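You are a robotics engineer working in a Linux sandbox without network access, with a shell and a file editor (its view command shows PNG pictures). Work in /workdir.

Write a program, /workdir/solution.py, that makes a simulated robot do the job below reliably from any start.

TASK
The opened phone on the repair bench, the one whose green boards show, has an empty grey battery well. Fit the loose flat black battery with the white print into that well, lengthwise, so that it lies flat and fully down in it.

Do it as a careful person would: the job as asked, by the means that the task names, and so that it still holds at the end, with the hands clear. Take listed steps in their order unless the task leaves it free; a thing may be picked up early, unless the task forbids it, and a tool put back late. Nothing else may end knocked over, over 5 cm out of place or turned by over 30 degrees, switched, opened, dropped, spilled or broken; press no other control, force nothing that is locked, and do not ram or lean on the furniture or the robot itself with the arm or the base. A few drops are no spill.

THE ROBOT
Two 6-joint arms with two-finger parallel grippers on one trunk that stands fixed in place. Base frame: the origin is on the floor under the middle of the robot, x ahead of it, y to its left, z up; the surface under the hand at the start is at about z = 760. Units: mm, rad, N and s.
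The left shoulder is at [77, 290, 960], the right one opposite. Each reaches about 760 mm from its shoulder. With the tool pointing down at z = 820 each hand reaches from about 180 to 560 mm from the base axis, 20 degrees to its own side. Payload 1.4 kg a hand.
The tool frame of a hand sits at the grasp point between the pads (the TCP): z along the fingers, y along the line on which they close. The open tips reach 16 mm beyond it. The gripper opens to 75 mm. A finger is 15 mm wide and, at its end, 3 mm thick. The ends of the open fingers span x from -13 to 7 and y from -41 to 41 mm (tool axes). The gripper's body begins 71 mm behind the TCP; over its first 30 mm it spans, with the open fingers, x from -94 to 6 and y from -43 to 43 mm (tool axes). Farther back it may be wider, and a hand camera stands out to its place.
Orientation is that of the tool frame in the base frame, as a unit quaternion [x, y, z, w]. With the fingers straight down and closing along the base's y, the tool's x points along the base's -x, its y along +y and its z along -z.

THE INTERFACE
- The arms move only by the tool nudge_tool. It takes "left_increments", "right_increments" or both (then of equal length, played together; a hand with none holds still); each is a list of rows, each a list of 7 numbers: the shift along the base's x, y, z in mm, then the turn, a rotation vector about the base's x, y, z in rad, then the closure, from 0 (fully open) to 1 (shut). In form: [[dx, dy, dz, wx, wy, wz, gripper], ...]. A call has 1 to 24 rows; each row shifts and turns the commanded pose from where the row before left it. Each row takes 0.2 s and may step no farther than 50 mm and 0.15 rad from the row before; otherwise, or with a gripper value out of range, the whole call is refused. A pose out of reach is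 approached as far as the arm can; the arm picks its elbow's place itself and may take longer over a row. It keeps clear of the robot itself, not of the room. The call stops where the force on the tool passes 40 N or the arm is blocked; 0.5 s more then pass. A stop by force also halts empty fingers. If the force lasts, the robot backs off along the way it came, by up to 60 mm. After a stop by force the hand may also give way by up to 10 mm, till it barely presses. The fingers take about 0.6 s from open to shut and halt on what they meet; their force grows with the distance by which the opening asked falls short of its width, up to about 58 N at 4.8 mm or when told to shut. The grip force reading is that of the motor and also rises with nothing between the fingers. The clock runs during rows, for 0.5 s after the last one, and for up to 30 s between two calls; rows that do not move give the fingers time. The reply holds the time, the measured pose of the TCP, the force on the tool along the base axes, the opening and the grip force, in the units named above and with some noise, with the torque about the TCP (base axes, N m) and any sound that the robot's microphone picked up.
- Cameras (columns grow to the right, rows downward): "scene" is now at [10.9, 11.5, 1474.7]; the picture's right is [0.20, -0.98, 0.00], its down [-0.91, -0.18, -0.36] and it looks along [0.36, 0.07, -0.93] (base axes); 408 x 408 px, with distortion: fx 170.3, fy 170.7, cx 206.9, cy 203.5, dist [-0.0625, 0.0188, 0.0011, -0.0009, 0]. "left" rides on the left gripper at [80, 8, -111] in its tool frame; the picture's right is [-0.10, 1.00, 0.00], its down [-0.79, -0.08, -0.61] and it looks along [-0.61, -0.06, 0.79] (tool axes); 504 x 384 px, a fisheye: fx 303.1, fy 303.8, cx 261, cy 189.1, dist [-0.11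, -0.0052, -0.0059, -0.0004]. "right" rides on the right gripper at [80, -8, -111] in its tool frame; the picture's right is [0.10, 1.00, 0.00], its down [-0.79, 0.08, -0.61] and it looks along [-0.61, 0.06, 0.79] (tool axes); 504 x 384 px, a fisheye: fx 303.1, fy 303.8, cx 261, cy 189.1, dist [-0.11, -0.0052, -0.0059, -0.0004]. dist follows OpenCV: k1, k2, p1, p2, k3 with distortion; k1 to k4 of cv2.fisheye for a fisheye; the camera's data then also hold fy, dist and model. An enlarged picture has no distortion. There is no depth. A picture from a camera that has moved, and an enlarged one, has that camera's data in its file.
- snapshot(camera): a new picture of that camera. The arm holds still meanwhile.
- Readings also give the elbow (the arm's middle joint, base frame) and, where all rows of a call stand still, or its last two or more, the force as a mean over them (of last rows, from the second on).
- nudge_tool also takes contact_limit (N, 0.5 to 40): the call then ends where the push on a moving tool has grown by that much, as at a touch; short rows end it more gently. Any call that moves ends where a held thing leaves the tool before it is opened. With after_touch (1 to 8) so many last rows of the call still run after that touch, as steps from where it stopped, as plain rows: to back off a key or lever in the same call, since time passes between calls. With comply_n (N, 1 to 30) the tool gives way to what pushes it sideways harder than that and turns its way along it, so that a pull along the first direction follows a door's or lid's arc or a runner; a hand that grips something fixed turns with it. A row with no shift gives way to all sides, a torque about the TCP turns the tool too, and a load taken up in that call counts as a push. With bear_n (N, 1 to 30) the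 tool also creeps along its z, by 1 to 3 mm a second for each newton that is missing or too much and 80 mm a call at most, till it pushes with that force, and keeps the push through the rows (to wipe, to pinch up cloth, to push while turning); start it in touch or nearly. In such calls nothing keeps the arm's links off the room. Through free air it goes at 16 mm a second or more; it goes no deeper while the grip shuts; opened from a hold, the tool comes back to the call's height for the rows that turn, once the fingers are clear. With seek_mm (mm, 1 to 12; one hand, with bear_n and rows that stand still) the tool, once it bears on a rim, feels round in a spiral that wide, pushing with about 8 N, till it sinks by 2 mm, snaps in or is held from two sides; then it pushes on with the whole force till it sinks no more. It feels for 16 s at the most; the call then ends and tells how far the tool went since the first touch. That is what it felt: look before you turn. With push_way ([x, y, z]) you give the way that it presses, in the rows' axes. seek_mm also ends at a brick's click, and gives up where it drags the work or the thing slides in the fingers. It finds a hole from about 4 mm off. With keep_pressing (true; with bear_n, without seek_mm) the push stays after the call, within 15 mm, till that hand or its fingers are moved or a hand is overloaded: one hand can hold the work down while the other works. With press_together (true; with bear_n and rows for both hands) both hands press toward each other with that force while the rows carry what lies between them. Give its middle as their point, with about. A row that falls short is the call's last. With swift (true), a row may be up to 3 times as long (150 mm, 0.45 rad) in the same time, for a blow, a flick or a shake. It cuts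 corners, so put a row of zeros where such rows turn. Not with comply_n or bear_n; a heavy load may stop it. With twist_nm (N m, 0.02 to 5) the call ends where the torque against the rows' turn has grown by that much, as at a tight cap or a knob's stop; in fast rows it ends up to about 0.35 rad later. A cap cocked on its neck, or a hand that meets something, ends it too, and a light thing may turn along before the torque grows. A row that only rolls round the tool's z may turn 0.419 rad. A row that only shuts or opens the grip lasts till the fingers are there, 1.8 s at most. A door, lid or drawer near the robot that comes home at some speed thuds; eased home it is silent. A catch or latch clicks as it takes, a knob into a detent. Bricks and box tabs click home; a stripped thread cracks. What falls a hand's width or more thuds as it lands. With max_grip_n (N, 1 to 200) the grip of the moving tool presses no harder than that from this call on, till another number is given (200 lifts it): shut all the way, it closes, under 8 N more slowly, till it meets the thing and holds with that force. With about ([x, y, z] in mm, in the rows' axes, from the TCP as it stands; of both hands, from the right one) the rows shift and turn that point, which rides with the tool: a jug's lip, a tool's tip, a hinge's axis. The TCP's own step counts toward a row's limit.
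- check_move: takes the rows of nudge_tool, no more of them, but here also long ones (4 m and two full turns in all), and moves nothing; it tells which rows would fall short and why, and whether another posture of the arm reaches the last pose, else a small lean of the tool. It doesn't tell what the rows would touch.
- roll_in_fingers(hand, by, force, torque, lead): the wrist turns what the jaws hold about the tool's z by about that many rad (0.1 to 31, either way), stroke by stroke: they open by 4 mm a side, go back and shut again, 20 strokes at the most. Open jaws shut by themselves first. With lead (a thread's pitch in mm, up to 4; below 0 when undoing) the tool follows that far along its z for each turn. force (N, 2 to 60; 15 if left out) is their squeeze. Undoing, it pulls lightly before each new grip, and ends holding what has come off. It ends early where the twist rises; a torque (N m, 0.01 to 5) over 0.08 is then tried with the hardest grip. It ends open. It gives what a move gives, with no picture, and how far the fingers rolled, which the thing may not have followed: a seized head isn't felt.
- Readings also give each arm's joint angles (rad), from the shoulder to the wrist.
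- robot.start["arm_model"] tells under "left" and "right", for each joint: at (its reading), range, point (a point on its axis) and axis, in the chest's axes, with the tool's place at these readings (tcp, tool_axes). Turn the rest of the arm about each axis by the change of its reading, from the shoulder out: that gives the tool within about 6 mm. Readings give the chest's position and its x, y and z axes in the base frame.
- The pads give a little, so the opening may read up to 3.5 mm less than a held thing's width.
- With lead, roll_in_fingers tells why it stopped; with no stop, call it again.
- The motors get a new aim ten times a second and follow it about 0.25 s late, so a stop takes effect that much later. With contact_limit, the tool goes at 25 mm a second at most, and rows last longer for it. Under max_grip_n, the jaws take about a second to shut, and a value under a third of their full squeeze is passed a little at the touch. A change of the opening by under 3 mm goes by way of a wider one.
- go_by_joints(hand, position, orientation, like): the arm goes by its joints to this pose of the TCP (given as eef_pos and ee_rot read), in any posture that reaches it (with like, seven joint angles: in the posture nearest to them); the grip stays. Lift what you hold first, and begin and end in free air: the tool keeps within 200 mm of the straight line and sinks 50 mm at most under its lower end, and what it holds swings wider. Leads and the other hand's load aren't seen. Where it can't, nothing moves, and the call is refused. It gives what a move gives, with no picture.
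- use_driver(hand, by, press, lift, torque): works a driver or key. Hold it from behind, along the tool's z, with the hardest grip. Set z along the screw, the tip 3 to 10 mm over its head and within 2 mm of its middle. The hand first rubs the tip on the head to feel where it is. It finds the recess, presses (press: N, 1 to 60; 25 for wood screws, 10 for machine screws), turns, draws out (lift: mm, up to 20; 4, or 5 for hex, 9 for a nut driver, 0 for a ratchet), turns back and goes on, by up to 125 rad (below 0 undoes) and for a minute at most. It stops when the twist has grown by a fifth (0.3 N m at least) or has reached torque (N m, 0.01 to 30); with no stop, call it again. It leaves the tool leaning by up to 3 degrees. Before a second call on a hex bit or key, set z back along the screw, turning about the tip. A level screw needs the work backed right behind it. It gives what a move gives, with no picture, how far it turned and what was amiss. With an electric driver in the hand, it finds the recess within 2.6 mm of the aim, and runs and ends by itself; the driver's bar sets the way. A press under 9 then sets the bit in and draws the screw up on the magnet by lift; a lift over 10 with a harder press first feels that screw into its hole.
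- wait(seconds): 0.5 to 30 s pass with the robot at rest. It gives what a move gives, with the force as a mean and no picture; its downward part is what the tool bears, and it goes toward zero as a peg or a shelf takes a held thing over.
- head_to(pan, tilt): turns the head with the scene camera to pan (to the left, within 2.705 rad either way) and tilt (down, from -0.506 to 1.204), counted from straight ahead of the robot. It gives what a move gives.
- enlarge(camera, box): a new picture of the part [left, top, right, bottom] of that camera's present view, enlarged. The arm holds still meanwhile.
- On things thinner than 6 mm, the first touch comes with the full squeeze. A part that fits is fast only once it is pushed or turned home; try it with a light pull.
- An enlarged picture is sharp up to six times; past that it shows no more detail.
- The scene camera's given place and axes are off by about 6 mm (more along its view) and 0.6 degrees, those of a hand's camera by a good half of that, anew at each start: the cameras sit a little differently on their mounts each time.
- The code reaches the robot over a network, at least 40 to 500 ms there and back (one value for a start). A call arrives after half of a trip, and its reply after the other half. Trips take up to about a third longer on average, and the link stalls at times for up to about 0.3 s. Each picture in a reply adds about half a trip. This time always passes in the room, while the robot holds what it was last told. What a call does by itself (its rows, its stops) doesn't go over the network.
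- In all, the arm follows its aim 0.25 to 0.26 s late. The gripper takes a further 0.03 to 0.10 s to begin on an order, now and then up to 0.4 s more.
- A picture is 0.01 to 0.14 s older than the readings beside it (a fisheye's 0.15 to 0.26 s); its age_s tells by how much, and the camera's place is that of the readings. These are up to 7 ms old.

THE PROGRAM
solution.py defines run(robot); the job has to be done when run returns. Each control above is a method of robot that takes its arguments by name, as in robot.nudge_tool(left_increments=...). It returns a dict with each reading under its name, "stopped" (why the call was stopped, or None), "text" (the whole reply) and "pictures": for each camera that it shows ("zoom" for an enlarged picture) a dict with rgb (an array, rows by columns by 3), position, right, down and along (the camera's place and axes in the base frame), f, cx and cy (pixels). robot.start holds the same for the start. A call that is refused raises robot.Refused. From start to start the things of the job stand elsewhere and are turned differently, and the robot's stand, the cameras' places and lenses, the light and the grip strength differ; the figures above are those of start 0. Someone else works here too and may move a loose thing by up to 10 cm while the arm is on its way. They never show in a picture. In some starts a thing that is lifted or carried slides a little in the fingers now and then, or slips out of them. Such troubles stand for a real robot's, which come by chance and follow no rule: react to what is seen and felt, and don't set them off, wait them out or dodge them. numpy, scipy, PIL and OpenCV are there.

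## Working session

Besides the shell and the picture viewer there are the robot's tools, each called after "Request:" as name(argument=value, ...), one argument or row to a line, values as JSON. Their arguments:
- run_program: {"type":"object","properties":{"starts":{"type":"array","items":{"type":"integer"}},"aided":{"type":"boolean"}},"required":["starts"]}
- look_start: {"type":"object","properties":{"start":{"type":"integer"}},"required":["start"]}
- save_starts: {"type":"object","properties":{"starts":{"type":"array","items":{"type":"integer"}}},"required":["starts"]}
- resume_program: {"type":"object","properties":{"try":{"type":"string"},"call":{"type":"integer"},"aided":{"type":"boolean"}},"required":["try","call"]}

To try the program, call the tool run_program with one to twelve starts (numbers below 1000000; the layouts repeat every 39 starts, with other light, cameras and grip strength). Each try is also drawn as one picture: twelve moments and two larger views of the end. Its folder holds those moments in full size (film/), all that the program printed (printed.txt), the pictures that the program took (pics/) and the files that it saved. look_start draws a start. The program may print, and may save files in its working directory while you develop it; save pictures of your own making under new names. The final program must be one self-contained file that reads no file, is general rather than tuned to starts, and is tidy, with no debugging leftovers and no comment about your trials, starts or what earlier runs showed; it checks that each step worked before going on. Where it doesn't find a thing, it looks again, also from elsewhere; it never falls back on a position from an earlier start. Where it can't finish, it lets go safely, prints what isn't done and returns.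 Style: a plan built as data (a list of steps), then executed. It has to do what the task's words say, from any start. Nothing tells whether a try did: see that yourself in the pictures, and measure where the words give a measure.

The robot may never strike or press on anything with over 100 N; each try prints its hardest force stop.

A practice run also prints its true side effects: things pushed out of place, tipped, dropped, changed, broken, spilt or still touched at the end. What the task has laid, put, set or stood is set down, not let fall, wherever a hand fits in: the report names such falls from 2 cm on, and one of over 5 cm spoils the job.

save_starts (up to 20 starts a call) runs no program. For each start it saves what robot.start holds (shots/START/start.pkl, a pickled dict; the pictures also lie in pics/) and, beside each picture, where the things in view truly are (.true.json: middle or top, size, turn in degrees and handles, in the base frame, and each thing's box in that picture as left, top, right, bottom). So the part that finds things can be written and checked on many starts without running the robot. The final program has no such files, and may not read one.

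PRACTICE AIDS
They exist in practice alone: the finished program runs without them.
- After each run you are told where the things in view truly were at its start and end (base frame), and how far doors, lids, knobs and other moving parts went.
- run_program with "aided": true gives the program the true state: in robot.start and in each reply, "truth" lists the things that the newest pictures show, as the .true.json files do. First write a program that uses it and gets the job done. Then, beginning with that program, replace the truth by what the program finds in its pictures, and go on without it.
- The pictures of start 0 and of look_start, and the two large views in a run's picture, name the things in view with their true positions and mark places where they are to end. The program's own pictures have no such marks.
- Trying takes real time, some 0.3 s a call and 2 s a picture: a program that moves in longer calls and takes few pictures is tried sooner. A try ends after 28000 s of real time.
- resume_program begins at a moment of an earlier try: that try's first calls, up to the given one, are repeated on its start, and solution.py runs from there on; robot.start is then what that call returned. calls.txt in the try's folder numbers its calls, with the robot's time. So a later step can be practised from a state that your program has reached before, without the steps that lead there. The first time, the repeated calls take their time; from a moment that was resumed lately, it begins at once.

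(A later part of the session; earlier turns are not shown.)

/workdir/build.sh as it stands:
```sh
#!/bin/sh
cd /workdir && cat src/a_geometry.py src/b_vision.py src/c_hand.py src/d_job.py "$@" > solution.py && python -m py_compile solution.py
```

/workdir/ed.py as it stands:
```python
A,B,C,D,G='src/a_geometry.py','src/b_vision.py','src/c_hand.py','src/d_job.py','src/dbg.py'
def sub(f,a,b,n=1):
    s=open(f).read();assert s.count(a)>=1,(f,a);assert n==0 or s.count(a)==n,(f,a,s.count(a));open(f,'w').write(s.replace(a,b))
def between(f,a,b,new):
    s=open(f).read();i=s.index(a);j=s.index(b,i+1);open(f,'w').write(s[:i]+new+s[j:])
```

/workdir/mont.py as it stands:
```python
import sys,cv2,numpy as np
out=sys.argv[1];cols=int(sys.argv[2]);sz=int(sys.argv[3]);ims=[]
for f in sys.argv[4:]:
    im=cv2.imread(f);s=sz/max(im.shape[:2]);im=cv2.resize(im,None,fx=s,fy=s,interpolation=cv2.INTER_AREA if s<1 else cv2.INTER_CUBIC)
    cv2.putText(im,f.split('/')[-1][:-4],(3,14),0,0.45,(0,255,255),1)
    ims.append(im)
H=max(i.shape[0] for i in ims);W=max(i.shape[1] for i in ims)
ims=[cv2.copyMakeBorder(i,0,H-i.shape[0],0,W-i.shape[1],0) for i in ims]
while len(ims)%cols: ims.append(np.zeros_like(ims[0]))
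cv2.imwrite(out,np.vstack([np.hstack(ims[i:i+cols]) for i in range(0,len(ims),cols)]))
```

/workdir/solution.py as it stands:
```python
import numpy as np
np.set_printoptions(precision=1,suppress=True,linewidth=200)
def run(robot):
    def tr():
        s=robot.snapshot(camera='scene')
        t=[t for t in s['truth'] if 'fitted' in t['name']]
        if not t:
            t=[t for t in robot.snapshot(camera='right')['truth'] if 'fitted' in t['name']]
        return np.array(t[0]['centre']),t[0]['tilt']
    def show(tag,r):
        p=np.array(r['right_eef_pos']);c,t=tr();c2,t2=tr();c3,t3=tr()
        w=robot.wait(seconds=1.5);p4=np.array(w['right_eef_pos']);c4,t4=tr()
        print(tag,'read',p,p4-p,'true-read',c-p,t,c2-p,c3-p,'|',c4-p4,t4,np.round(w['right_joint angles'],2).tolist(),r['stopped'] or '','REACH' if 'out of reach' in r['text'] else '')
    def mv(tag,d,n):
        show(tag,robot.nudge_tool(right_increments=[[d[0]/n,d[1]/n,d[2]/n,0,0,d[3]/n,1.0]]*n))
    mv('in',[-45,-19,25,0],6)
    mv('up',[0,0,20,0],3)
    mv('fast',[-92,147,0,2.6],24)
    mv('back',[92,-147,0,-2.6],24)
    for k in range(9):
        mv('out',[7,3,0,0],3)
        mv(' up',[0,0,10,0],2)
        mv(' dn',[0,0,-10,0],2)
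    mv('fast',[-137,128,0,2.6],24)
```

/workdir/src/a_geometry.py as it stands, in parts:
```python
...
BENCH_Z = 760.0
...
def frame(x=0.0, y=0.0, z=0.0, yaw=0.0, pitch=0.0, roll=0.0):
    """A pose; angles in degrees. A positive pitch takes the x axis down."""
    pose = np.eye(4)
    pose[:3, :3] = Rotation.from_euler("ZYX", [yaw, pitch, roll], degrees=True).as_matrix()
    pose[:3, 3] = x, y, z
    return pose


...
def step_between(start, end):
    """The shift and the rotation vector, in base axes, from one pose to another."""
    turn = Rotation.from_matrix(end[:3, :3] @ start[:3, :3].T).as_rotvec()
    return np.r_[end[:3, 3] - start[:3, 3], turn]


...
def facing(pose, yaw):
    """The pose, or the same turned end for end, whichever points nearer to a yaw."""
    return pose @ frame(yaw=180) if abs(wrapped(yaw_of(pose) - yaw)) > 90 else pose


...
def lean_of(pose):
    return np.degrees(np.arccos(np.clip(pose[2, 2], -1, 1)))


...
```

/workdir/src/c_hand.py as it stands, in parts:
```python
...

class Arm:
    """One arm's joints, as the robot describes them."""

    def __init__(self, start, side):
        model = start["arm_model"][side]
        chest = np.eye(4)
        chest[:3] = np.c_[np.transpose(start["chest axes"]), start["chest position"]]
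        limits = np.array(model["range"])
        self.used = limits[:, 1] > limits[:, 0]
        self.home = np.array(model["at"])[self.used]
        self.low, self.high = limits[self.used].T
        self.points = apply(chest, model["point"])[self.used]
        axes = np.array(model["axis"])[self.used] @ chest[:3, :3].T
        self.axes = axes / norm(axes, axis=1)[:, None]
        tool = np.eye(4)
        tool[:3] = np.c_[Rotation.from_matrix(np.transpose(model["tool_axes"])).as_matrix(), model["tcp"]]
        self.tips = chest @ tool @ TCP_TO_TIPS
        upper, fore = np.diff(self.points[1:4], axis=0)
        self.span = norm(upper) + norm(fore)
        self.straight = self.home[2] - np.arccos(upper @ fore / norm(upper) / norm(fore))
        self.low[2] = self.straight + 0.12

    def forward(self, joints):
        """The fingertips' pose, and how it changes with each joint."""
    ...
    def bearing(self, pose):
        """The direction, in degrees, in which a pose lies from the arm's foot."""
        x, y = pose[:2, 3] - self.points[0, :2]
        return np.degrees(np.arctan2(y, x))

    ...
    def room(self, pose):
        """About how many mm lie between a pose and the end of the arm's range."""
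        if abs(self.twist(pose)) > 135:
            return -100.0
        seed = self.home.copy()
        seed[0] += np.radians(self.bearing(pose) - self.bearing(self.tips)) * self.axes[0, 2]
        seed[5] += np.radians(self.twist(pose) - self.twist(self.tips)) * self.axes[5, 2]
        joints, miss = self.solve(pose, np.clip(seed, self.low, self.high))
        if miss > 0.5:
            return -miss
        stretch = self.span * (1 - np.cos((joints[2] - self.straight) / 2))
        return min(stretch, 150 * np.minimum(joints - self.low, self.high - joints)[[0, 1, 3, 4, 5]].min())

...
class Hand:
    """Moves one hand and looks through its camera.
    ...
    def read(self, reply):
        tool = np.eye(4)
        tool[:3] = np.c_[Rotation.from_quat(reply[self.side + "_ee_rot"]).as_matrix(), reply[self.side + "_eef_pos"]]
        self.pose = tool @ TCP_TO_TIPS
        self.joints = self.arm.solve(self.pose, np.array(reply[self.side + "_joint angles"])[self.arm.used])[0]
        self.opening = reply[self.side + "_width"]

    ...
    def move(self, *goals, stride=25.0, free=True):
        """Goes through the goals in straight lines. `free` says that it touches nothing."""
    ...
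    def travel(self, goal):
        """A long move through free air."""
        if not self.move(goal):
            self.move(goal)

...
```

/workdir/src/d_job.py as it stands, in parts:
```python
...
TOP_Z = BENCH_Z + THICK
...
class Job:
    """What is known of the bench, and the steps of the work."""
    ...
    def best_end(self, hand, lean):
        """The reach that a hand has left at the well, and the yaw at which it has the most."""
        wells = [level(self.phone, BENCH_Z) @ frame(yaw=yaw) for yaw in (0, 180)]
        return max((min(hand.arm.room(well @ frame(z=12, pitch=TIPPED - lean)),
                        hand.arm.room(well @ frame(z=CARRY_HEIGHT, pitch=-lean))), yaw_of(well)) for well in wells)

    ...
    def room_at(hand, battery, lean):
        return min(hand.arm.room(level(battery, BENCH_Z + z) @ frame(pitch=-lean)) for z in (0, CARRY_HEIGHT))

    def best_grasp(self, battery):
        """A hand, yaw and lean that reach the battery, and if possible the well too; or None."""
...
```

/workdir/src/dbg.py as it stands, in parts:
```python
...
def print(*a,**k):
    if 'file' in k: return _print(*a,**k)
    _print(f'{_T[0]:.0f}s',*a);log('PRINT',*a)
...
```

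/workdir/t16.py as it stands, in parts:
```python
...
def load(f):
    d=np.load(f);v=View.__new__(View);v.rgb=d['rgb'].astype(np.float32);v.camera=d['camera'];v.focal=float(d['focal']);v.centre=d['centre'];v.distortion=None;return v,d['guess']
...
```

```bash
cd /workdir && cut -c1-210 runs/028_start119/printed.txt | head -22
```

```text
in read [ 503.5 -120.3  834.9] [-7.9 -3.4 -7.8] true-read [-79.5 -30.7 -66.9] 8 [-79.5 -30.7 -67.9] [-78.5 -30.7 -66.9] | [  3.4   6.7 -12.1] 5 [0.41, 0.91, 0.0, 1.11, 1.06, 1.86, 1.07] stopped in row 6 (right 
up read [ 499.4 -122.5  841.5] [0.1 0.1 0. ] true-read [  1.6   6.5 -13.5] 5 [  1.6   6.5 -13.5] [  1.6   6.5 -13.5] | [  1.5   6.4 -13.5] 5 [0.4, 0.91, 0.0, 1.04, 1.12, 1.86, 1.07]  
fast read [410.4  23.1 846.2] [0.  0.3 0. ] true-read [ -3.4  14.9 -11.2] 8 [ -3.4  14.9 -11.2] [ -3.4  14.9 -11.2] | [ -3.4  14.6 -11.2] 8 [0.75, 0.78, 0.0, 1.27, 0.92, 1.34, -1.16]  
back read [ 499.8 -118.4  847. ] [ 0.1 -0.1  0.1] true-read [  1.2   8.4 -13. ] 4 [  1.2   8.4 -13. ] [  1.2   8.4 -13. ] | [  1.1   8.5 -13.1] 4 [0.41, 0.91, 0.0, 1.02, 1.14, 1.85, 1.06]  
out read [ 506.2 -116.   846.4] [0.2 0.  0. ] true-read [  0.8   9.  -12.4] 4 [  0.8   9.  -12.4] [  0.8   9.  -12.4] | [  0.6   8.  -12.4] 4 [0.41, 0.95, 0.0, 0.95, 1.17, 1.85, 1.06]  
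 up read [ 506.3 -116.2  853.4] [-0.1  0.  -0.2] true-read [  0.7   8.2 -13.4] 4 [  0.7   8.2 -13.4] [  0.7   8.2 -13.4] | [  0.8   8.2 -13.2] 4 [0.41, 0.95, 0.0, 0.92, 1.2, 1.85, 1.06]  
 dn read [ 507.5 -115.9  848. ] [-0.1 -0.1 -0.1] true-read [  1.5   8.9 -13. ] 5 [  1.5   7.9 -13. ] [  1.5   7.9 -13. ] | [  1.6   8.  -12.9] 5 [0.41, 0.95, 0.0, 0.95, 1.17, 1.85, 1.07]  
out read [ 513.7 -113.2  846.7] [ 0.3 -0.3  0.3] true-read [  0.3   8.2 -12.7] 5 [  0.3   8.2 -12.7] [  0.3   8.2 -12.7] | [  1.    8.5 -13. ] 5 [0.41, 0.99, 0.0, 0.87, 1.2, 1.85, 1.07]  
 up read [ 513.1 -113.7  852.4] [ 0.2 -0.1  0. ] true-read [ -0.1   7.7 -13.4] 4 [ -0.1   7.7 -13.4] [ -0.1   7.7 -13.4] | [ -0.3   7.8 -13.4] 4 [0.41, 1.0, 0.0, 0.84, 1.24, 1.85, 1.07]  
 dn read [ 515.2 -112.7  850.4] [-0.1 -0.3 -0.2] true-read [  0.8   7.7 -13.4] 5 [  0.8   7.7 -13.4] [  0.8   7.7 -13.4] | [  0.9   8.  -13.2] 5 [0.41, 0.99, 0.0, 0.86, 1.21, 1.85, 1.07]  
out read [ 520.5 -110.8  847.4] [-0.1  0.1  0. ] true-read [ -0.5   7.8 -13.4] 5 [ -0.5   7.8 -13.4] [ -0.5   7.8 -13.4] | [ -0.4   7.7 -13.4] 5 [0.41, 1.04, 0.0, 0.78, 1.24, 1.85, 1.07]  
 up read [ 520.8 -110.8  854.2] [0. 0. 0.] true-read [ -0.8   7.8 -13.2] 4 [ -0.8   7.8 -13.2] [ -0.8   7.8 -13.2] | [ -0.8   7.8 -13.2] 4 [0.41, 1.05, 0.0, 0.74, 1.28, 1.85, 1.07]  
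 dn read [ 522.1 -110.3  850.1] [-0.2 -0.1 -0.3] true-read [ -0.1   8.3 -13.1] 5 [ -0.1   8.3 -13.1] [ -0.1   8.3 -13.1] | [  0.1   7.4 -12.8] 5 [0.41, 1.04, 0.0, 0.77, 1.25, 1.85, 1.07]  
out read [ 527.6 -107.4  848. ] [ 0.2 -0.2  0.2] true-read [ -1.6   6.4 -14. ] 5 [ -1.6   6.4 -14. ] [ -1.6   6.4 -14. ] | [ -1.8   6.6 -14.2] 5 [0.41, 1.1, 0.0, 0.66, 1.31, 1.85, 1.07]  
 up read [ 526.4 -108.6  851.4] [0.1 0.  0.1] true-read [ -3.4   6.6 -14.4] 4 [ -3.4   6.6 -14.4] [ -3.4   6.6 -14.4] | [ -3.5   6.6 -14.5] 4 [0.41, 1.12, 0.0, 0.6, 1.35, 1.85, 1.07]  
 dn read [ 528.1 -107.9  848. ] [-0.1 -0.1 -0.3] true-read [ -2.1   6.9 -14. ] 5 [ -2.1   6.9 -14. ] [ -2.1   6.9 -14. ] | [ -2.    7.  -13.7] 5 [0.41, 1.1, 0.0, 0.65, 1.3, 1.85, 1.07]  
out read [ 529.7 -107.   842.1] [ 2.5  0.8 -0.4] true-read [ 9.3 12.  -0.1] 6 [  1.3   8.  -10.1] [ -4.7   5.  -16.1] | [ -7.2   4.2 -15.7] 4 [0.41, 1.2, 0.0, 0.48, 1.4, 1.85, 1.07]  
 up read [ 524.5 -110.   832.1] [ 5.5  2.9 10.2] true-read [ 4.5 10.   1.9] 5 [-0.5  8.  -0.1] [-8.5  4.  -8.1] | [-14.    1.1 -18.3] 3 [0.41, 1.25, 0.0, 0.39, 1.46, 1.85, 1.07]  
 dn read [ 538.5 -103.6  850.7] [-2.7 -1.   0. ] true-read [-26.5  -4.4 -31.7] 3 [-17.5  -0.4 -22.7] [-11.5   2.6 -15.7] | [ -7.8   3.6 -15.7] 5 [0.41, 1.17, 0.0, 0.5, 1.38, 1.85, 1.07]  
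out read [ 528.6 -107.5  824.4] [4.7 1.9 7.5] true-read [12.4 13.5 14.6] 7 [ 8.4 11.5  9.6] [-0.6  7.5  0.6] | [-17.3  -0.4 -18.9] 3 [0.41, 1.3, 0.0, 0.33, 1.47, 1.85, 1.07]  REACH
 up read [ 541.6 -102.6  867.9] [ -5.1  -2.  -10.8] true-read [-20.6  -1.4 -46.9] 3 [-23.6  -2.4 -47.9] [-28.6  -5.4 -58.9] | [  9.5  12.6 -11.1] 4 [0.41, 1.27, 0.0, 0.28, 1.5, 1.85, 1.07]  
 dn read [ 536.6 -104.3  839.6] [ 0.5 -0.1  0.5] true-read [13.4 14.3 -9.6] 4 [13.4 14.3 -9.6] [13.4 14.3 -9.6] | [ 12.9  14.4 -10.1] 4 [0.41, 1.31, 0.0, 0.26, 1.5, 1.85, 1.07]  
```

```bash
cd /workdir && cat > src/elbow.py <<'E'
def run(robot):
    for side,sgn in (("right",-1),("left",1)):
        h=Hand(robot,side);a=h.arm
        out=[]
        def pose_for(e,z):
            j=a.home.copy();j[2]=e;j[0]=a.home[0]*0+(0.15 if side=="right" else -0.15);j[4]=1.57;j[5]=0
            from scipy.optimize import brentq
            def f(s):
                j[1]=s;j[3]=np.pi+0.3-s-e-0.6
                return a.forward(j)[0][2,3]-z
            f(brentq(f,0.2,1.8));return a.forward(j)[0]
        h.travel(pose_for(1.2,930))
        for e in (0.9,0.8,0.74,0.68,0.62,0.56,0.5):
            worst=0
            for z in (915,930):
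                h.move(pose_for(e,z),stride=8);p=h.pose
                h.read(robot.wait(seconds=1.0));worst=max(worst,norm(step_between(p,h.pose)[:3]))
            out.append(f"{h.joints[2]:.2f}:{worst:.1f}")
            if worst>2.5: break
        print(side,round(lean_of(h.pose)),*out)
        h.move(pose_for(1.2,980),stride=8)
E
./build.sh src/elbow.py
```

```text
(no output)
```

Request:
run_program(
  starts=[119,41,52,63,74,85],
  aided=true,
)

```text
start 119: the program ran to its end; ended at 107 s after 60 calls; force stops 0; side effects: none; picture: runs/029_start119/film.png
truly, at the start (base frame, mm): fitted battery middle [537.0, -100.0, 762.0], turned 138.0 degrees; phone battery well top [373.0, 65.0, 762.0], turned 135.0 degrees; opened phone middle [382.0, 57.0, 763.0], turned 135.0 degrees; steel parts dish middle [481.0, 163.0, 768.0], turned 135.0 degrees; flux tin lid middle [343.0, 315.0, 776.0], turned 135.0 degrees; flux tin middle [343.0, 315.0, 768.0], turned 135.0 degrees; straight tweezers leg middle [537.0, 208.0, 764.0], turned to -0.0 degrees (shut 0.0, open 2.0); straight tweezers middle [529.0, 216.0, 761.0], turned 133.0 degrees; nylon spudger middle [429.0, 316.0, 762.0], turned 137.0 degrees; inner cover middle [594.0, -255.0, 761.0], turned 135.0 degrees; yellow screen cloth middle [582.0, 70.0, 761.0]; SIM card tray middle [509.0, 296.0, 764.0], turned 136.0 degrees; opening pick middle [449.0, 363.0, 763.0], turned -175.0 degrees; SIM card tray middle [532.0, 307.0, 764.0], turned 138.0 degrees; opening pick middle [495.0, 367.0, 763.0], turned 135.0 degrees; SIM card tray middle [551.0, 321.0, 764.0], turned 124.0 degrees
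truly, at the end (base frame, mm): fitted battery middle [537.0, -100.0, 762.0], turned 138.0 degrees; phone battery well top [373.0, 65.0, 762.0], turned 135.0 degrees; opening pick middle [449.0, 363.0, 763.0], turned -175.0 degrees; opening pick middle [495.0, 367.0, 763.0], turned 135.0 degrees; green bottle cap middle [493.0, 423.0, 766.0], turned 135.0 degrees; peg jaw middle [527.0, 400.0, 767.0], turned to -0.0 degrees (shut 0.0, open 24.0); nylon spudger middle [429.0, 316.0, 762.0], turned 137.0 degrees; green clamp peg middle [527.0, 406.0, 767.0], turned 177.0 degrees; camera module middle [421.0, 431.0, 765.0], turned 155.0 degrees; SIM card tray middle [509.0, 296.0, 764.0], turned 136.0 degrees; SIM card tray middle [532.0, 307.0, 764.0], turned 138.0 degrees; speaker module middle [394.0, 415.0, 765.0], turned 125.0 degrees; SIM card tray middle [551.0, 321.0, 764.0], turned 124.0 degrees; flux tin lid middle [343.0, 315.0, 776.0], turned 135.0 degrees; white opening pick middle [505.0, 459.0, 763.0], turned 147.0 degrees; silicone work mat middle [552.0, 432.0, 763.0], turned 135.0 degrees
truly, parts that move: straight tweezers leg turns from 0 (shut) to 2 (open) degrees: -0 at the start, -0 to -0 on the way, -0 at the end; peg jaw turns from 0 (shut) to 24 (open) degrees: -0 at the start, -0 to -0 on the way, -0 at the end
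right 18 0.89:0.1 0.79:1.6 0.75:0.1 0.69:0.4 0.62:0.1 0.57:0.9 0.52:3.7
left 16 0.89:0.2 0.78:0.2 0.74:0.1 0.68:0.2 0.61:0.3 0.56:0.2 0.52:0.1

start 41: the program ran to its end; ended at 108 s after 60 calls; force stops 0; side effects: none; picture: runs/029_start41/film.png
truly, at the start (base frame, mm): fitted battery middle [537.0, -100.0, 762.0], turned 138.0 degrees; phone battery well top [373.0, 65.0, 762.0], turned 135.0 degrees; opened phone middle [382.0, 57.0, 763.0], turned 135.0 degrees; flux tin lid middle [343.0, 315.0, 776.0], turned 135.0 degrees; flux tin middle [343.0, 315.0, 768.0], turned 135.0 degrees; steel parts dish middle [481.0, 163.0, 768.0], turned 135.0 degrees; nylon spudger middle [429.0, 316.0, 762.0], turned 137.0 degrees; straight tweezers leg middle [537.0, 208.0, 764.0], turned to -0.0 degrees (shut 0.0, open 2.0); straight tweezers middle [529.0, 216.0, 761.0], turned 133.0 degrees; SIM card tray middle [509.0, 296.0, 764.0], turned 136.0 degrees; opening pick middle [449.0, 363.0, 763.0], turned -175.0 degrees; yellow screen cloth middle [582.0, 70.0, 761.0]; glass dish middle [247.0, 445.0, 775.0], turned 135.0 degrees; speaker module middle [394.0, 415.0, 765.0], turned 125.0 degrees; SIM card tray middle [532.0, 307.0, 764.0], turned 138.0 degrees; opening pick middle [495.0, 367.0, 763.0], turned 135.0 degrees
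truly, at the end (base frame, mm): fitted battery middle [537.0, -100.0, 762.0], turned 138.0 degrees; phone battery well top [373.0, 65.0, 762.0], turned 135.0 degrees; opening pick middle [449.0, 363.0, 763.0], turned -175.0 degrees; opening pick middle [495.0, 367.0, 763.0], turned 135.0 degrees; green bottle cap middle [493.0, 423.0, 766.0], turned 135.0 degrees; peg jaw middle [527.0, 400.0, 767.0], turned to -0.0 degrees (shut 0.0, open 24.0); nylon spudger middle [429.0, 316.0, 762.0], turned 137.0 degrees; green clamp peg middle [527.0, 406.0, 767.0], turned 177.0 degrees; camera module middle [421.0, 431.0, 765.0], turned 155.0 degrees; SIM card tray middle [509.0, 296.0, 764.0], turned 136.0 degrees; SIM card tray middle [532.0, 307.0, 764.0], turned 138.0 degrees; speaker module middle [394.0, 415.0, 765.0], turned 125.0 degrees; SIM card tray middle [551.0, 321.0, 764.0], turned 124.0 degrees; flux tin lid middle [343.0, 315.0, 776.0], turned 135.0 degrees; white opening pick middle [505.0, 459.0, 763.0], turned 147.0 degrees; silicone work mat middle [552.0, 432.0, 763.0], turned 135.0 degrees
truly, parts that move: straight tweezers leg turns from 0 (shut) to 2 (open) degrees: -0 at the start, -0 to -0 on the way, -0 at the end; peg jaw turns from 0 (shut) to 24 (open) degrees: -0 at the start, -0 to -0 on the way, -0 at the end
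right 16 0.91:0.2 0.81:1.5 0.75:0.1 0.67:0.2 0.64:1.9 0.58:0.7 0.43:2.4
left 18 0.89:0.1 0.80:0.4 0.74:0.2 0.69:0.1 0.61:0.3 0.55:0.1 0.49:0.1

start 52: the program ran to its end; ended at 105 s after 60 calls; force stops 0; side effects: none; picture: runs/029_start52/film.png
truly, at the start (base frame, mm): fitted battery middle [608.0, -100.0, 762.0], turned -47.0 degrees; phone battery well top [444.0, 65.0, 762.0], turned 135.0 degrees; opened phone middle [453.0, 57.0, 763.0], turned 135.0 degrees; flux tin lid middle [414.0, 315.0, 776.0], turned 135.0 degrees; flux tin middle [414.0, 315.0, 768.0], turned 135.0 degrees; steel parts dish middle [552.0, 163.0, 768.0], turned 135.0 degrees; nylon spudger middle [500.0, 316.0, 762.0], turned 137.0 degrees; inner cover middle [665.0, -255.0, 761.0], turned 135.0 degrees; straight tweezers leg middle [608.0, 208.0, 764.0], turned to -0.0 degrees (shut 0.0, open 2.0); glass dish middle [318.0, 445.0, 775.0], turned 135.0 degrees; straight tweezers middle [600.0, 216.0, 761.0], turned 133.0 degrees; opening pick middle [520.0, 363.0, 763.0], turned -175.0 degrees; SIM card tray middle [580.0, 296.0, 764.0], turned 136.0 degrees; speaker module middle [465.0, 415.0, 765.0], turned 125.0 degrees; SIM card tray middle [603.0, 307.0, 764.0], turned 138.0 degrees; opening pick middle [566.0, 367.0, 763.0], turned 135.0 degrees
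truly, at the end (base frame, mm): fitted battery middle [608.0, -100.0, 762.0], turned -47.0 degrees; phone battery well top [444.0, 65.0, 762.0], turned 135.0 degrees; flux tin lid middle [414.0, 315.0, 776.0], turned 135.0 degrees; speaker module middle [465.0, 415.0, 765.0], turned 125.0 degrees; opening pick middle [520.0, 363.0, 763.0], turned -175.0 degrees; nylon spudger middle [500.0, 316.0, 762.0], turned 137.0 degrees; flux tin middle [414.0, 315.0, 768.0], turned 135.0 degrees; camera module middle [492.0, 431.0, 765.0], turned 155.0 degrees; opening pick middle [566.0, 367.0, 763.0], turned 135.0 degrees; green bottle cap middle [564.0, 423.0, 766.0], turned 135.0 degrees; suction cup middle [421.0, 487.0, 781.0], turned 165.0 degrees; peg jaw middle [598.0, 400.0, 767.0], turned to -0.0 degrees (shut 0.0, open 24.0); SIM card tray middle [580.0, 296.0, 764.0], turned 136.0 degrees; green clamp peg middle [598.0, 406.0, 767.0], turned 177.0 degrees; white opening pick middle [576.0, 459.0, 763.0], turned 147.0 degrees; SIM card tray middle [603.0, 307.0, 764.0], turned 138.0 degrees
truly, parts that move: straight tweezers leg turns from 0 (shut) to 2 (open) degrees: -0 at the start, -0 to -0 on the way, -0 at the end; peg jaw turns from 0 (shut) to 24 (open) degrees: -0 at the start, -0 to -0 on the way, -0 at the end
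right 17 0.89:0.1 0.78:0.3 0.74:0.1 0.67:0.1 0.62:0.4 0.53:0.2 0.52:1.4
left 17 0.90:0.1 0.78:0.4 0.73:0.5 0.67:2.2 0.57:0.1 0.55:1.0 0.51:0.2

start 63: the program ran to its end; ended at 103 s after 60 calls; force stops 0; side effects: none; picture: runs/029_start63/film.png
truly, at the start (base frame, mm): fitted battery middle [445.0, -115.0, 762.0], turned 148.0 degrees; phone battery well top [373.0, 65.0, 762.0], turned 135.0 degrees; opened phone middle [382.0, 57.0, 763.0], turned 135.0 degrees; flux tin lid middle [343.0, 315.0, 776.0], turned 135.0 degrees; steel parts dish middle [481.0, 163.0, 768.0], turned 135.0 degrees; flux tin middle [343.0, 315.0, 768.0], turned 135.0 degrees; nylon spudger middle [429.0, 316.0, 762.0], turned 137.0 degrees; straight tweezers leg middle [537.0, 208.0, 764.0], turned to -0.0 degrees (shut 0.0, open 2.0); straight tweezers middle [529.0, 216.0, 761.0], turned 133.0 degrees; inner cover middle [594.0, -255.0, 761.0], turned 135.0 degrees; yellow screen cloth middle [582.0, 70.0, 761.0]; SIM card tray middle [509.0, 296.0, 764.0], turned 136.0 degrees; opening pick middle [449.0, 363.0, 763.0], turned -175.0 degrees; SIM card tray middle [532.0, 307.0, 764.0], turned 138.0 degrees; speaker module middle [394.0, 415.0, 765.0], turned 125.0 degrees; glass dish middle [247.0, 445.0, 775.0], turned 135.0 degrees
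truly, at the end (base frame, mm): fitted battery middle [445.0, -115.0, 762.0], turned 148.0 degrees; phone battery well top [373.0, 65.0, 762.0], turned 135.0 degrees; opening pick middle [449.0, 363.0, 763.0], turned -175.0 degrees; opening pick middle [495.0, 367.0, 763.0], turned 135.0 degrees; green bottle cap middle [493.0, 423.0, 766.0], turned 135.0 degrees; peg jaw middle [527.0, 400.0, 767.0], turned to -0.0 degrees (shut 0.0, open 24.0); nylon spudger middle [429.0, 316.0, 762.0], turned 137.0 degrees; green clamp peg middle [527.0, 406.0, 767.0], turned 177.0 degrees; camera module middle [421.0, 431.0, 765.0], turned 155.0 degrees; SIM card tray middle [509.0, 296.0, 764.0], turned 136.0 degrees; SIM card tray middle [532.0, 307.0, 764.0], turned 138.0 degrees; speaker module middle [394.0, 415.0, 765.0], turned 125.0 degrees; SIM card tray middle [551.0, 321.0, 764.0], turned 124.0 degrees; flux tin lid middle [343.0, 315.0, 776.0], turned 135.0 degrees; white opening pick middle [505.0, 459.0, 763.0], turned 147.0 degrees; silicone work mat middle [552.0, 432.0, 763.0], turned 135.0 degrees
truly, parts that move: straight tweezers leg turns from 0 (shut) to 2 (open) degrees: -0 at the start, -0 to -0 on the way, -0 at the end; peg jaw turns from 0 (shut) to 24 (open) degrees: -0 at the start, -0 to -0 on the way, -0 at the end
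right 23 0.89:0.1 0.80:0.2 0.73:1.1 0.67:0.1 0.59:0.6 0.56:1.4 0.48:2.1
left 18 0.89:0.1 0.81:0.1 0.74:0.2 0.68:0.4 0.63:0.2 0.54:0.2 0.49:0.1

start 74: the program ran to its end; ended at 112 s after 60 calls; force stops 0; side effects: none; picture: runs/029_start74/film.png
truly, at the start (base frame, mm): fitted battery middle [511.0, -126.0, 762.0], turned 51.0 degrees; phone battery well top [373.0, 65.0, 762.0], turned 135.0 degrees; opened phone middle [382.0, 57.0, 763.0], turned 135.0 degrees; inner cover middle [594.0, -255.0, 761.0], turned 135.0 degrees; steel parts dish middle [481.0, 163.0, 768.0], turned 135.0 degrees; flux tin lid middle [343.0, 315.0, 776.0], turned 135.0 degrees; flux tin middle [343.0, 315.0, 768.0], turned 135.0 degrees; cracked screen glass middle [672.0, -71.0, 769.0], turned -134.0 degrees; nylon spudger middle [429.0, 316.0, 762.0], turned 137.0 degrees; cracked phone middle [672.0, -71.0, 764.0], turned -134.0 degrees; straight tweezers leg middle [537.0, 208.0, 764.0], turned to -0.0 degrees (shut 0.0, open 2.0); yellow screen cloth middle [582.0, 70.0, 761.0]; straight tweezers middle [529.0, 216.0, 761.0], turned 133.0 degrees; SIM card tray middle [509.0, 296.0, 764.0], turned 136.0 degrees; opening pick middle [449.0, 363.0, 763.0], turned -175.0 degrees; SIM card tray middle [532.0, 307.0, 764.0], turned 138.0 degrees
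truly, at the end (base frame, mm): fitted battery middle [511.0, -126.0, 762.0], turned 51.0 degrees; phone battery well top [373.0, 65.0, 762.0], turned 135.0 degrees; opening pick middle [449.0, 363.0, 763.0], turned -175.0 degrees; opening pick middle [495.0, 367.0, 763.0], turned 135.0 degrees; green bottle cap middle [493.0, 423.0, 766.0], turned 135.0 degrees; peg jaw middle [527.0, 400.0, 767.0], turned to -0.0 degrees (shut 0.0, open 24.0); nylon spudger middle [429.0, 316.0, 762.0], turned 137.0 degrees; green clamp peg middle [527.0, 406.0, 767.0], turned 177.0 degrees; camera module middle [421.0, 431.0, 765.0], turned 155.0 degrees; SIM card tray middle [509.0, 296.0, 764.0], turned 136.0 degrees; SIM card tray middle [532.0, 307.0, 764.0], turned 138.0 degrees; speaker module middle [394.0, 415.0, 765.0], turned 125.0 degrees; SIM card tray middle [551.0, 321.0, 764.0], turned 124.0 degrees; flux tin lid middle [343.0, 315.0, 776.0], turned 135.0 degrees; white opening pick middle [505.0, 459.0, 763.0], turned 147.0 degrees; silicone work mat middle [552.0, 432.0, 763.0], turned 135.0 degrees
truly, parts that move: straight tweezers leg turns from 0 (shut) to 2 (open) degrees: -0 at the start, -0 to -0 on the way, -0 at the end; peg jaw turns from 0 (shut) to 24 (open) degrees: -0 at the start, -0 to -0 on the way, -0 at the end
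right 18 0.89:0.3 0.78:0.2 0.75:0.1 0.68:0.2 0.62:0.1 0.55:0.4 0.47:4.9
left 18 0.89:0.2 0.78:0.3 0.74:0.2 0.66:0.6 0.63:0.1 0.57:0.2 0.47:0.6

start 85: the program ran to its end; ended at 104 s after 60 calls; force stops 0; side effects: none; picture: runs/029_start85/film.png
truly, at the start (base frame, mm): fitted battery middle [517.0, -77.0, 762.0], turned -96.0 degrees; phone battery well top [373.0, 136.0, 762.0], turned 135.0 degrees; opened phone middle [382.0, 127.0, 763.0], turned 135.0 degrees; steel parts dish middle [481.0, 233.0, 768.0], turned 135.0 degrees; flux tin lid middle [343.0, 385.0, 776.0], turned 135.0 degrees; inner cover middle [594.0, -184.0, 761.0], turned 135.0 degrees; flux tin middle [343.0, 385.0, 768.0], turned 135.0 degrees; straight tweezers leg middle [537.0, 279.0, 764.0], turned to -0.0 degrees (shut 0.0, open 2.0); straight tweezers middle [529.0, 287.0, 761.0], turned 133.0 degrees; nylon spudger middle [429.0, 387.0, 762.0], turned 137.0 degrees; yellow screen cloth middle [582.0, 140.0, 761.0]; SIM card tray middle [509.0, 366.0, 764.0], turned 136.0 degrees; opening pick middle [449.0, 434.0, 763.0], turned -175.0 degrees; SIM card tray middle [532.0, 378.0, 764.0], turned 138.0 degrees; cracked screen glass middle [672.0, 0.0, 769.0], turned -134.0 degrees; cracked phone middle [672.0, 0.0, 764.0], turned -134.0 degrees
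truly, at the end (base frame, mm): fitted battery middle [517.0, -77.0, 762.0], turned -96.0 degrees; phone battery well top [373.0, 136.0, 762.0], turned 135.0 degrees; SIM card tray middle [509.0, 366.0, 764.0], turned 136.0 degrees; nylon spudger middle [429.0, 387.0, 762.0], turned 137.0 degrees; SIM card tray middle [532.0, 378.0, 764.0], turned 138.0 degrees; opening pick middle [449.0, 434.0, 763.0], turned -175.0 degrees; opening pick middle [495.0, 438.0, 763.0], turned 135.0 degrees; SIM card tray middle [551.0, 392.0, 764.0], turned 124.0 degrees; flux tin lid middle [343.0, 385.0, 776.0], turned 135.0 degrees; straight tweezers leg middle [537.0, 279.0, 764.0], turned to -0.0 degrees (shut 0.0, open 2.0); straight tweezers middle [529.0, 287.0, 761.0], turned 133.0 degrees; peg jaw middle [527.0, 471.0, 767.0], turned to -0.0 degrees (shut 0.0, open 24.0); flux tin middle [343.0, 385.0, 768.0], turned 135.0 degrees; green clamp peg middle [527.0, 477.0, 767.0], turned 177.0 degrees; steel parts dish middle [481.0, 233.0, 768.0], turned 135.0 degrees; green bottle cap middle [493.0, 494.0, 766.0], turned 135.0 degrees
truly, parts that move: straight tweezers leg turns from 0 (shut) to 2 (open) degrees: -0 at the start, -0 to -0 on the way, -0 at the end; peg jaw turns from 0 (shut) to 24 (open) degrees: -0 at the start, -0 to -0 on the way, -0 at the end
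right 17 0.90:0.3 0.79:0.2 0.75:0.1 0.68:0.3 0.61:0.4 0.58:2.2 0.51:1.1
left 18 0.88:0.2 0.80:0.2 0.74:0.1 0.69:0.2 0.61:1.0 0.52:0.2 0.48:0.2
```

```bash
cd /workdir && python - <<'E'
from ed import *
sub(C,'''        self.low[2] = self.straight + 0.12
''','''        self.low[2] = self.straight + ELBOW_BEND
''')
sub(C,'''class Arm:
''','''ELBOW_BEND = 0.5    # rad, at the least: a nearly straight arm sways far from where it is read


class Arm:
''')
sub(C,'''        stretch = self.span * (1 - np.cos((joints[2] - self.straight) / 2))
''','''        stretch = self.span * (np.cos(ELBOW_BEND / 2) - np.cos((joints[2] - self.straight) / 2))
''')
E
./build.sh; ls shots | head -50 | tr '\n' ' '; ls shots/0 shots/0/pics; cat > /tmp/t.py <<'E'
import pickle,glob,json,numpy as np,sys
sys.path.insert(0,'/workdir')
from solution import *
class R: pass
for n in range(39):
    r=R();r.start=pickle.load(open(f'shots/{n}/start.pkl','rb'))
    T={}
    for f in glob.glob(f'shots/{n}/pics/*.true.json'):
        d=json.load(open(f))
        for t in (d if isinstance(d,list) else d['things']): T[t['name']]=t
    j=Job(r)
    if 'fitted battery' not in T or 'phone battery well' not in T: print(n,'?');continue
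    b,w=T['fitted battery'],T['phone battery well']
    j.battery=frame(*b['centre'][:2],TOP_Z,b['yaw']);j.phone=frame(*w['top'][:2],BENCH_Z,w['yaw'])
    g=j.best_grasp(j.battery)
    ends=[round(j.best_end(h,l)[0]) for h in j.hands for l in (10,20,30,36)]
    rr=[round(j.hands[1].arm.room(frame(*j.battery[:3,3],j.hands[1].arm.bearing(j.battery),-l))) for l in (20,30,36,42,50)]
    print(n,b['centre'][:2],b['yaw'],w['top'][:2],g and (g[0].side,round(g[1]),g[2],round(j.room_at(g[0],facing(j.battery,g[1]),g[2])),round(j.best_end(g[0],g[2])[0])),ends,'' if g else rr)
E
python /tmp/t.py
```

```text
0 1 10 11 12 13 14 15 16 17 18 19 2 20 21 22 23 24 25 26 27 28 29 3 30 31 32 33 34 35 36 37 38 4 5 6 7 8 9 shots/0:
pics
start.pkl

shots/0/pics:
000_left.json
000_left.png
000_left.true.json
000_right.json
000_right.png
000_right.true.json
000_scene.json
000_scene.png
000_scene.true.json
0 [402.0, -56.0] -167.0 [338.0, 101.0] ('right', 13, 10, 88, 23) [117, 155, 194, 208, 23, 26, 33, 35] 
1 [510.0, -70.0] -27.0 [373.0, 136.0] ('left', -27, 36, 43, 198) [112, 151, 189, 198, -12, -11, -8, -7] 
2 [537.0, -100.0] 138.0 [373.0, 65.0] ('right', 318, 36, 38, 29) [73, 116, 160, 187, 30, 32, 31, 29] 
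3 [437.0, -150.0] 156.0 [373.0, 65.0] ('right', 336, 10, 102, 30) [73, 116, 160, 187, 30, 32, 31, 29] 
4 [474.0, -37.0] 44.0 [409.0, 101.0] ('right', 44, 20, 63, -9) [63, 106, 149, 175, -10, -9, -9, -10] 
5 [518.0, -13.0] 9.0 [409.0, 101.0] ('left', 9, 36, 39, 175) [63, 106, 149, 175, -10, -9, -9, -10] 
6 [448.0, -113.0] 87.0 [373.0, 65.0] ('right', 87, 10, 78, 30) [73, 116, 160, 187, 30, 32, 31, 29] 
7 [517.0, -77.0] -96.0 [373.0, 136.0] ('right', 84, 30, 47, -8) [111, 151, 189, 198, -12, -11, -8, -7] 
8 [438.0, -180.0] 45.0 [373.0, 65.0] ('right', 45, 10, 111, 30) [72, 116, 160, 187, 30, 32, 31, 29] 
9 [417.0, -51.0] -56.0 [338.0, 101.0] ('right', -56, 10, 75, 23) [117, 155, 194, 208, 23, 25, 33, 34] 
10 [450.0, -166.0] 56.0 [338.0, 101.0] ('right', 56, 10, 95, 23) [117, 155, 194, 208, 23, 25, 33, 34] 
11 [484.0, -52.0] 118.0 [409.0, 101.0] ('left', 298, 30, 43, 149) [63, 106, 149, 175, -10, -9, -9, -10] 
12 [526.0, -96.0] -144.0 [409.0, 101.0] ('right', 36, 20, 45, -9) [64, 106, 149, 175, -10, -9, -9, -10] 
13 [608.0, -100.0] -47.0 [444.0, 65.0] None [15, 58, 102, 128, -9, -9, -10, -12] [-12, 22, 48, 73, 103]
14 [476.0, -107.0] 97.0 [373.0, 65.0] ('right', 97, 10, 51, 30) [73, 116, 160, 187, 30, 32, 31, 29] 
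15 [461.0, -107.0] 7.0 [409.0, 101.0] ('right', 7, 10, 64, -10) [64, 106, 149, 176, -10, -9, -9, -10] 
16 [453.0, -156.0] 174.0 [373.0, 65.0] ('right', 354, 10, 89, 30) [73, 116, 160, 187, 30, 32, 31, 29] 
17 [487.0, -69.0] 71.0 [338.0, 101.0] ('right', 71, 20, 57, 26) [117, 155, 194, 208, 23, 26, 33, 34] 
18 [566.0, -97.0] -36.0 [338.0, 101.0] ('right', -36, 36, 24, 34) [117, 155, 194, 208, 23, 26, 33, 34] 
19 [542.0, -146.0] -135.0 [409.0, 101.0] ('right', 45, 20, 44, -9) [63, 106, 149, 175, -10, -9, -9, -10] 
20 [432.0, -127.0] 60.0 [409.0, 101.0] ('right', 60, 10, 97, -10) [63, 105, 149, 175, -10, -9, -9, -10] 
21 [409.0, -98.0] 4.0 [338.0, 101.0] ('right', 4, 10, 104, 23) [117, 155, 194, 208, 23, 26, 33, 34] 
22 [485.0, -54.0] 144.0 [373.0, 65.0] ('right', 324, 20, 37, 32) [73, 116, 160, 187, 30, 32, 31, 29] 
23 [481.0, -86.0] 16.0 [373.0, 65.0] ('right', 16, 10, 37, 30) [72, 116, 160, 187, 30, 32, 31, 29] 
24 [445.0, -115.0] 148.0 [373.0, 65.0] ('right', 328, 10, 82, 30) [73, 116, 161, 188, 30, 32, 31, 29] 
25 [524.0, -69.0] -11.0 [373.0, 65.0] ('right', -11, 30, 63, 31) [73, 116, 160, 187, 30, 32, 31, 29] 
26 [467.0, -100.0] 25.0 [338.0, 101.0] ('right', 25, 10, 55, 23) [117, 155, 194, 208, 23, 26, 33, 34] 
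27 [512.0, -156.0] -49.0 [373.0, 65.0] ('right', -49, 10, 36, 30) [73, 116, 160, 187, 30, 32, 31, 29] 
28 [556.0, -169.0] -110.0 [409.0, 30.0] ('right', 70, 30, 46, 27) [23, 67, 111, 138, 30, 30, 27, 24] 
29 [513.0, -148.0] -51.0 [373.0, 65.0] ('right', -51, 10, 32, 30) [72, 116, 160, 187, 30, 32, 31, 29] 
30 [518.0, -104.0] -14.0 [409.0, 30.0] ('right', -14, 20, 47, 30) [23, 67, 111, 138, 30, 30, 27, 23] 
31 [440.0, -106.0] 81.0 [373.0, 65.0] ('right', 81, 10, 82, 30) [72, 116, 160, 187, 30, 32, 31, 29] 
32 [543.0, -133.0] -109.0 [373.0, 65.0] ('right', 71, 30, 53, 31) [72, 116, 160, 187, 30, 32, 31, 29] 
33 [465.0, -107.0] -175.0 [373.0, 65.0] ('right', 5, 10, 60, 30) [72, 116, 160, 187, 30, 32, 31, 29] 
34 [467.0, -180.0] -144.0 [409.0, 30.0] ('right', 36, 10, 84, 30) [23, 67, 112, 139, 30, 30, 27, 24] 
35 [511.0, -126.0] 51.0 [373.0, 65.0] ('right', 51, 20, 65, 32) [72, 115, 160, 187, 30, 32, 31, 29] 
36 [441.0, -105.0] 166.0 [338.0, 101.0] ('right', 346, 10, 80, 23) [117, 155, 194, 208, 23, 26, 33, 34] 
37 [473.0, -46.0] -158.0 [373.0, 65.0] ('right', 22, 20, 69, 32) [73, 116, 160, 187, 30, 32, 31, 29] 
38 [527.0, -166.0] -62.0 [409.0, 30.0] ('right', 118, 10, 25, 31) [23, 67, 111, 139, 31, 30, 27, 24] 
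```

```bash
cd /workdir && grep -h "  P \[" runs/0{16,17,19,20,22}_*/log.txt | sed 's/.*P \[ *//' | awk '{print int($3)}' | sort -n | uniq -c | tr '\n' ';'; echo; ls runs/021_start155/pics/*.png | head -60 | xargs -n1 basename | tr '\n' ' '; cat runs/021_start155/pics/021_zoom.json; P=runs/021_start155/pics; python mont.py /tmp/m.png 5 300 $(ls $P/*zoom.png | sed -n 3,32p)
```

```text
      6 755;     11 756;      3 757;     49 759;     61 760;     57 761;     58 762;     29 763;     11 764;     11 765;     14 766;      2 768;
000_left.png 000_right.png 000_scene.png 005_scene.png 006_zoom.png 010_zoom.png 013_right.png 016_zoom.png 019_zoom.png 023_zoom.png 027_zoom.png 031_zoom.png 034_zoom.png 038_zoom.png 040_right.png 043_zoom.png 046_zoom.png 050_zoom.png 054_zoom.png 056_zoom.png 060_zoom.png 064_zoom.png 067_zoom.png 071_zoom.png 075_zoom.png 081_zoom.png 086_zoom.png 090_zoom.png 093_zoom.png 097_zoom.png 1001_zoom.png 1005_right.png 1007_zoom.png 1009_zoom.png 1013_zoom.png 1016_zoom.png 1019_zoom.png 1023_zoom.png 1027_zoom.png 102_zoom.png 1031_zoom.png 1034_zoom.png 1037_zoom.png 1040_zoom.png 1044_zoom.png 1048_zoom.png 1051_zoom.png 1054_zoom.png 1057_zoom.png 1061_zoom.png 1065_right.png 1067_zoom.png 1069_zoom.png 106_zoom.png 1074_zoom.png 1077_zoom.png 1080_zoom.png 1083_zoom.png 1087_zoom.png 1091_zoom.png cat: runs/021_start155/pics/021_zoom.json: No such file or directory
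```

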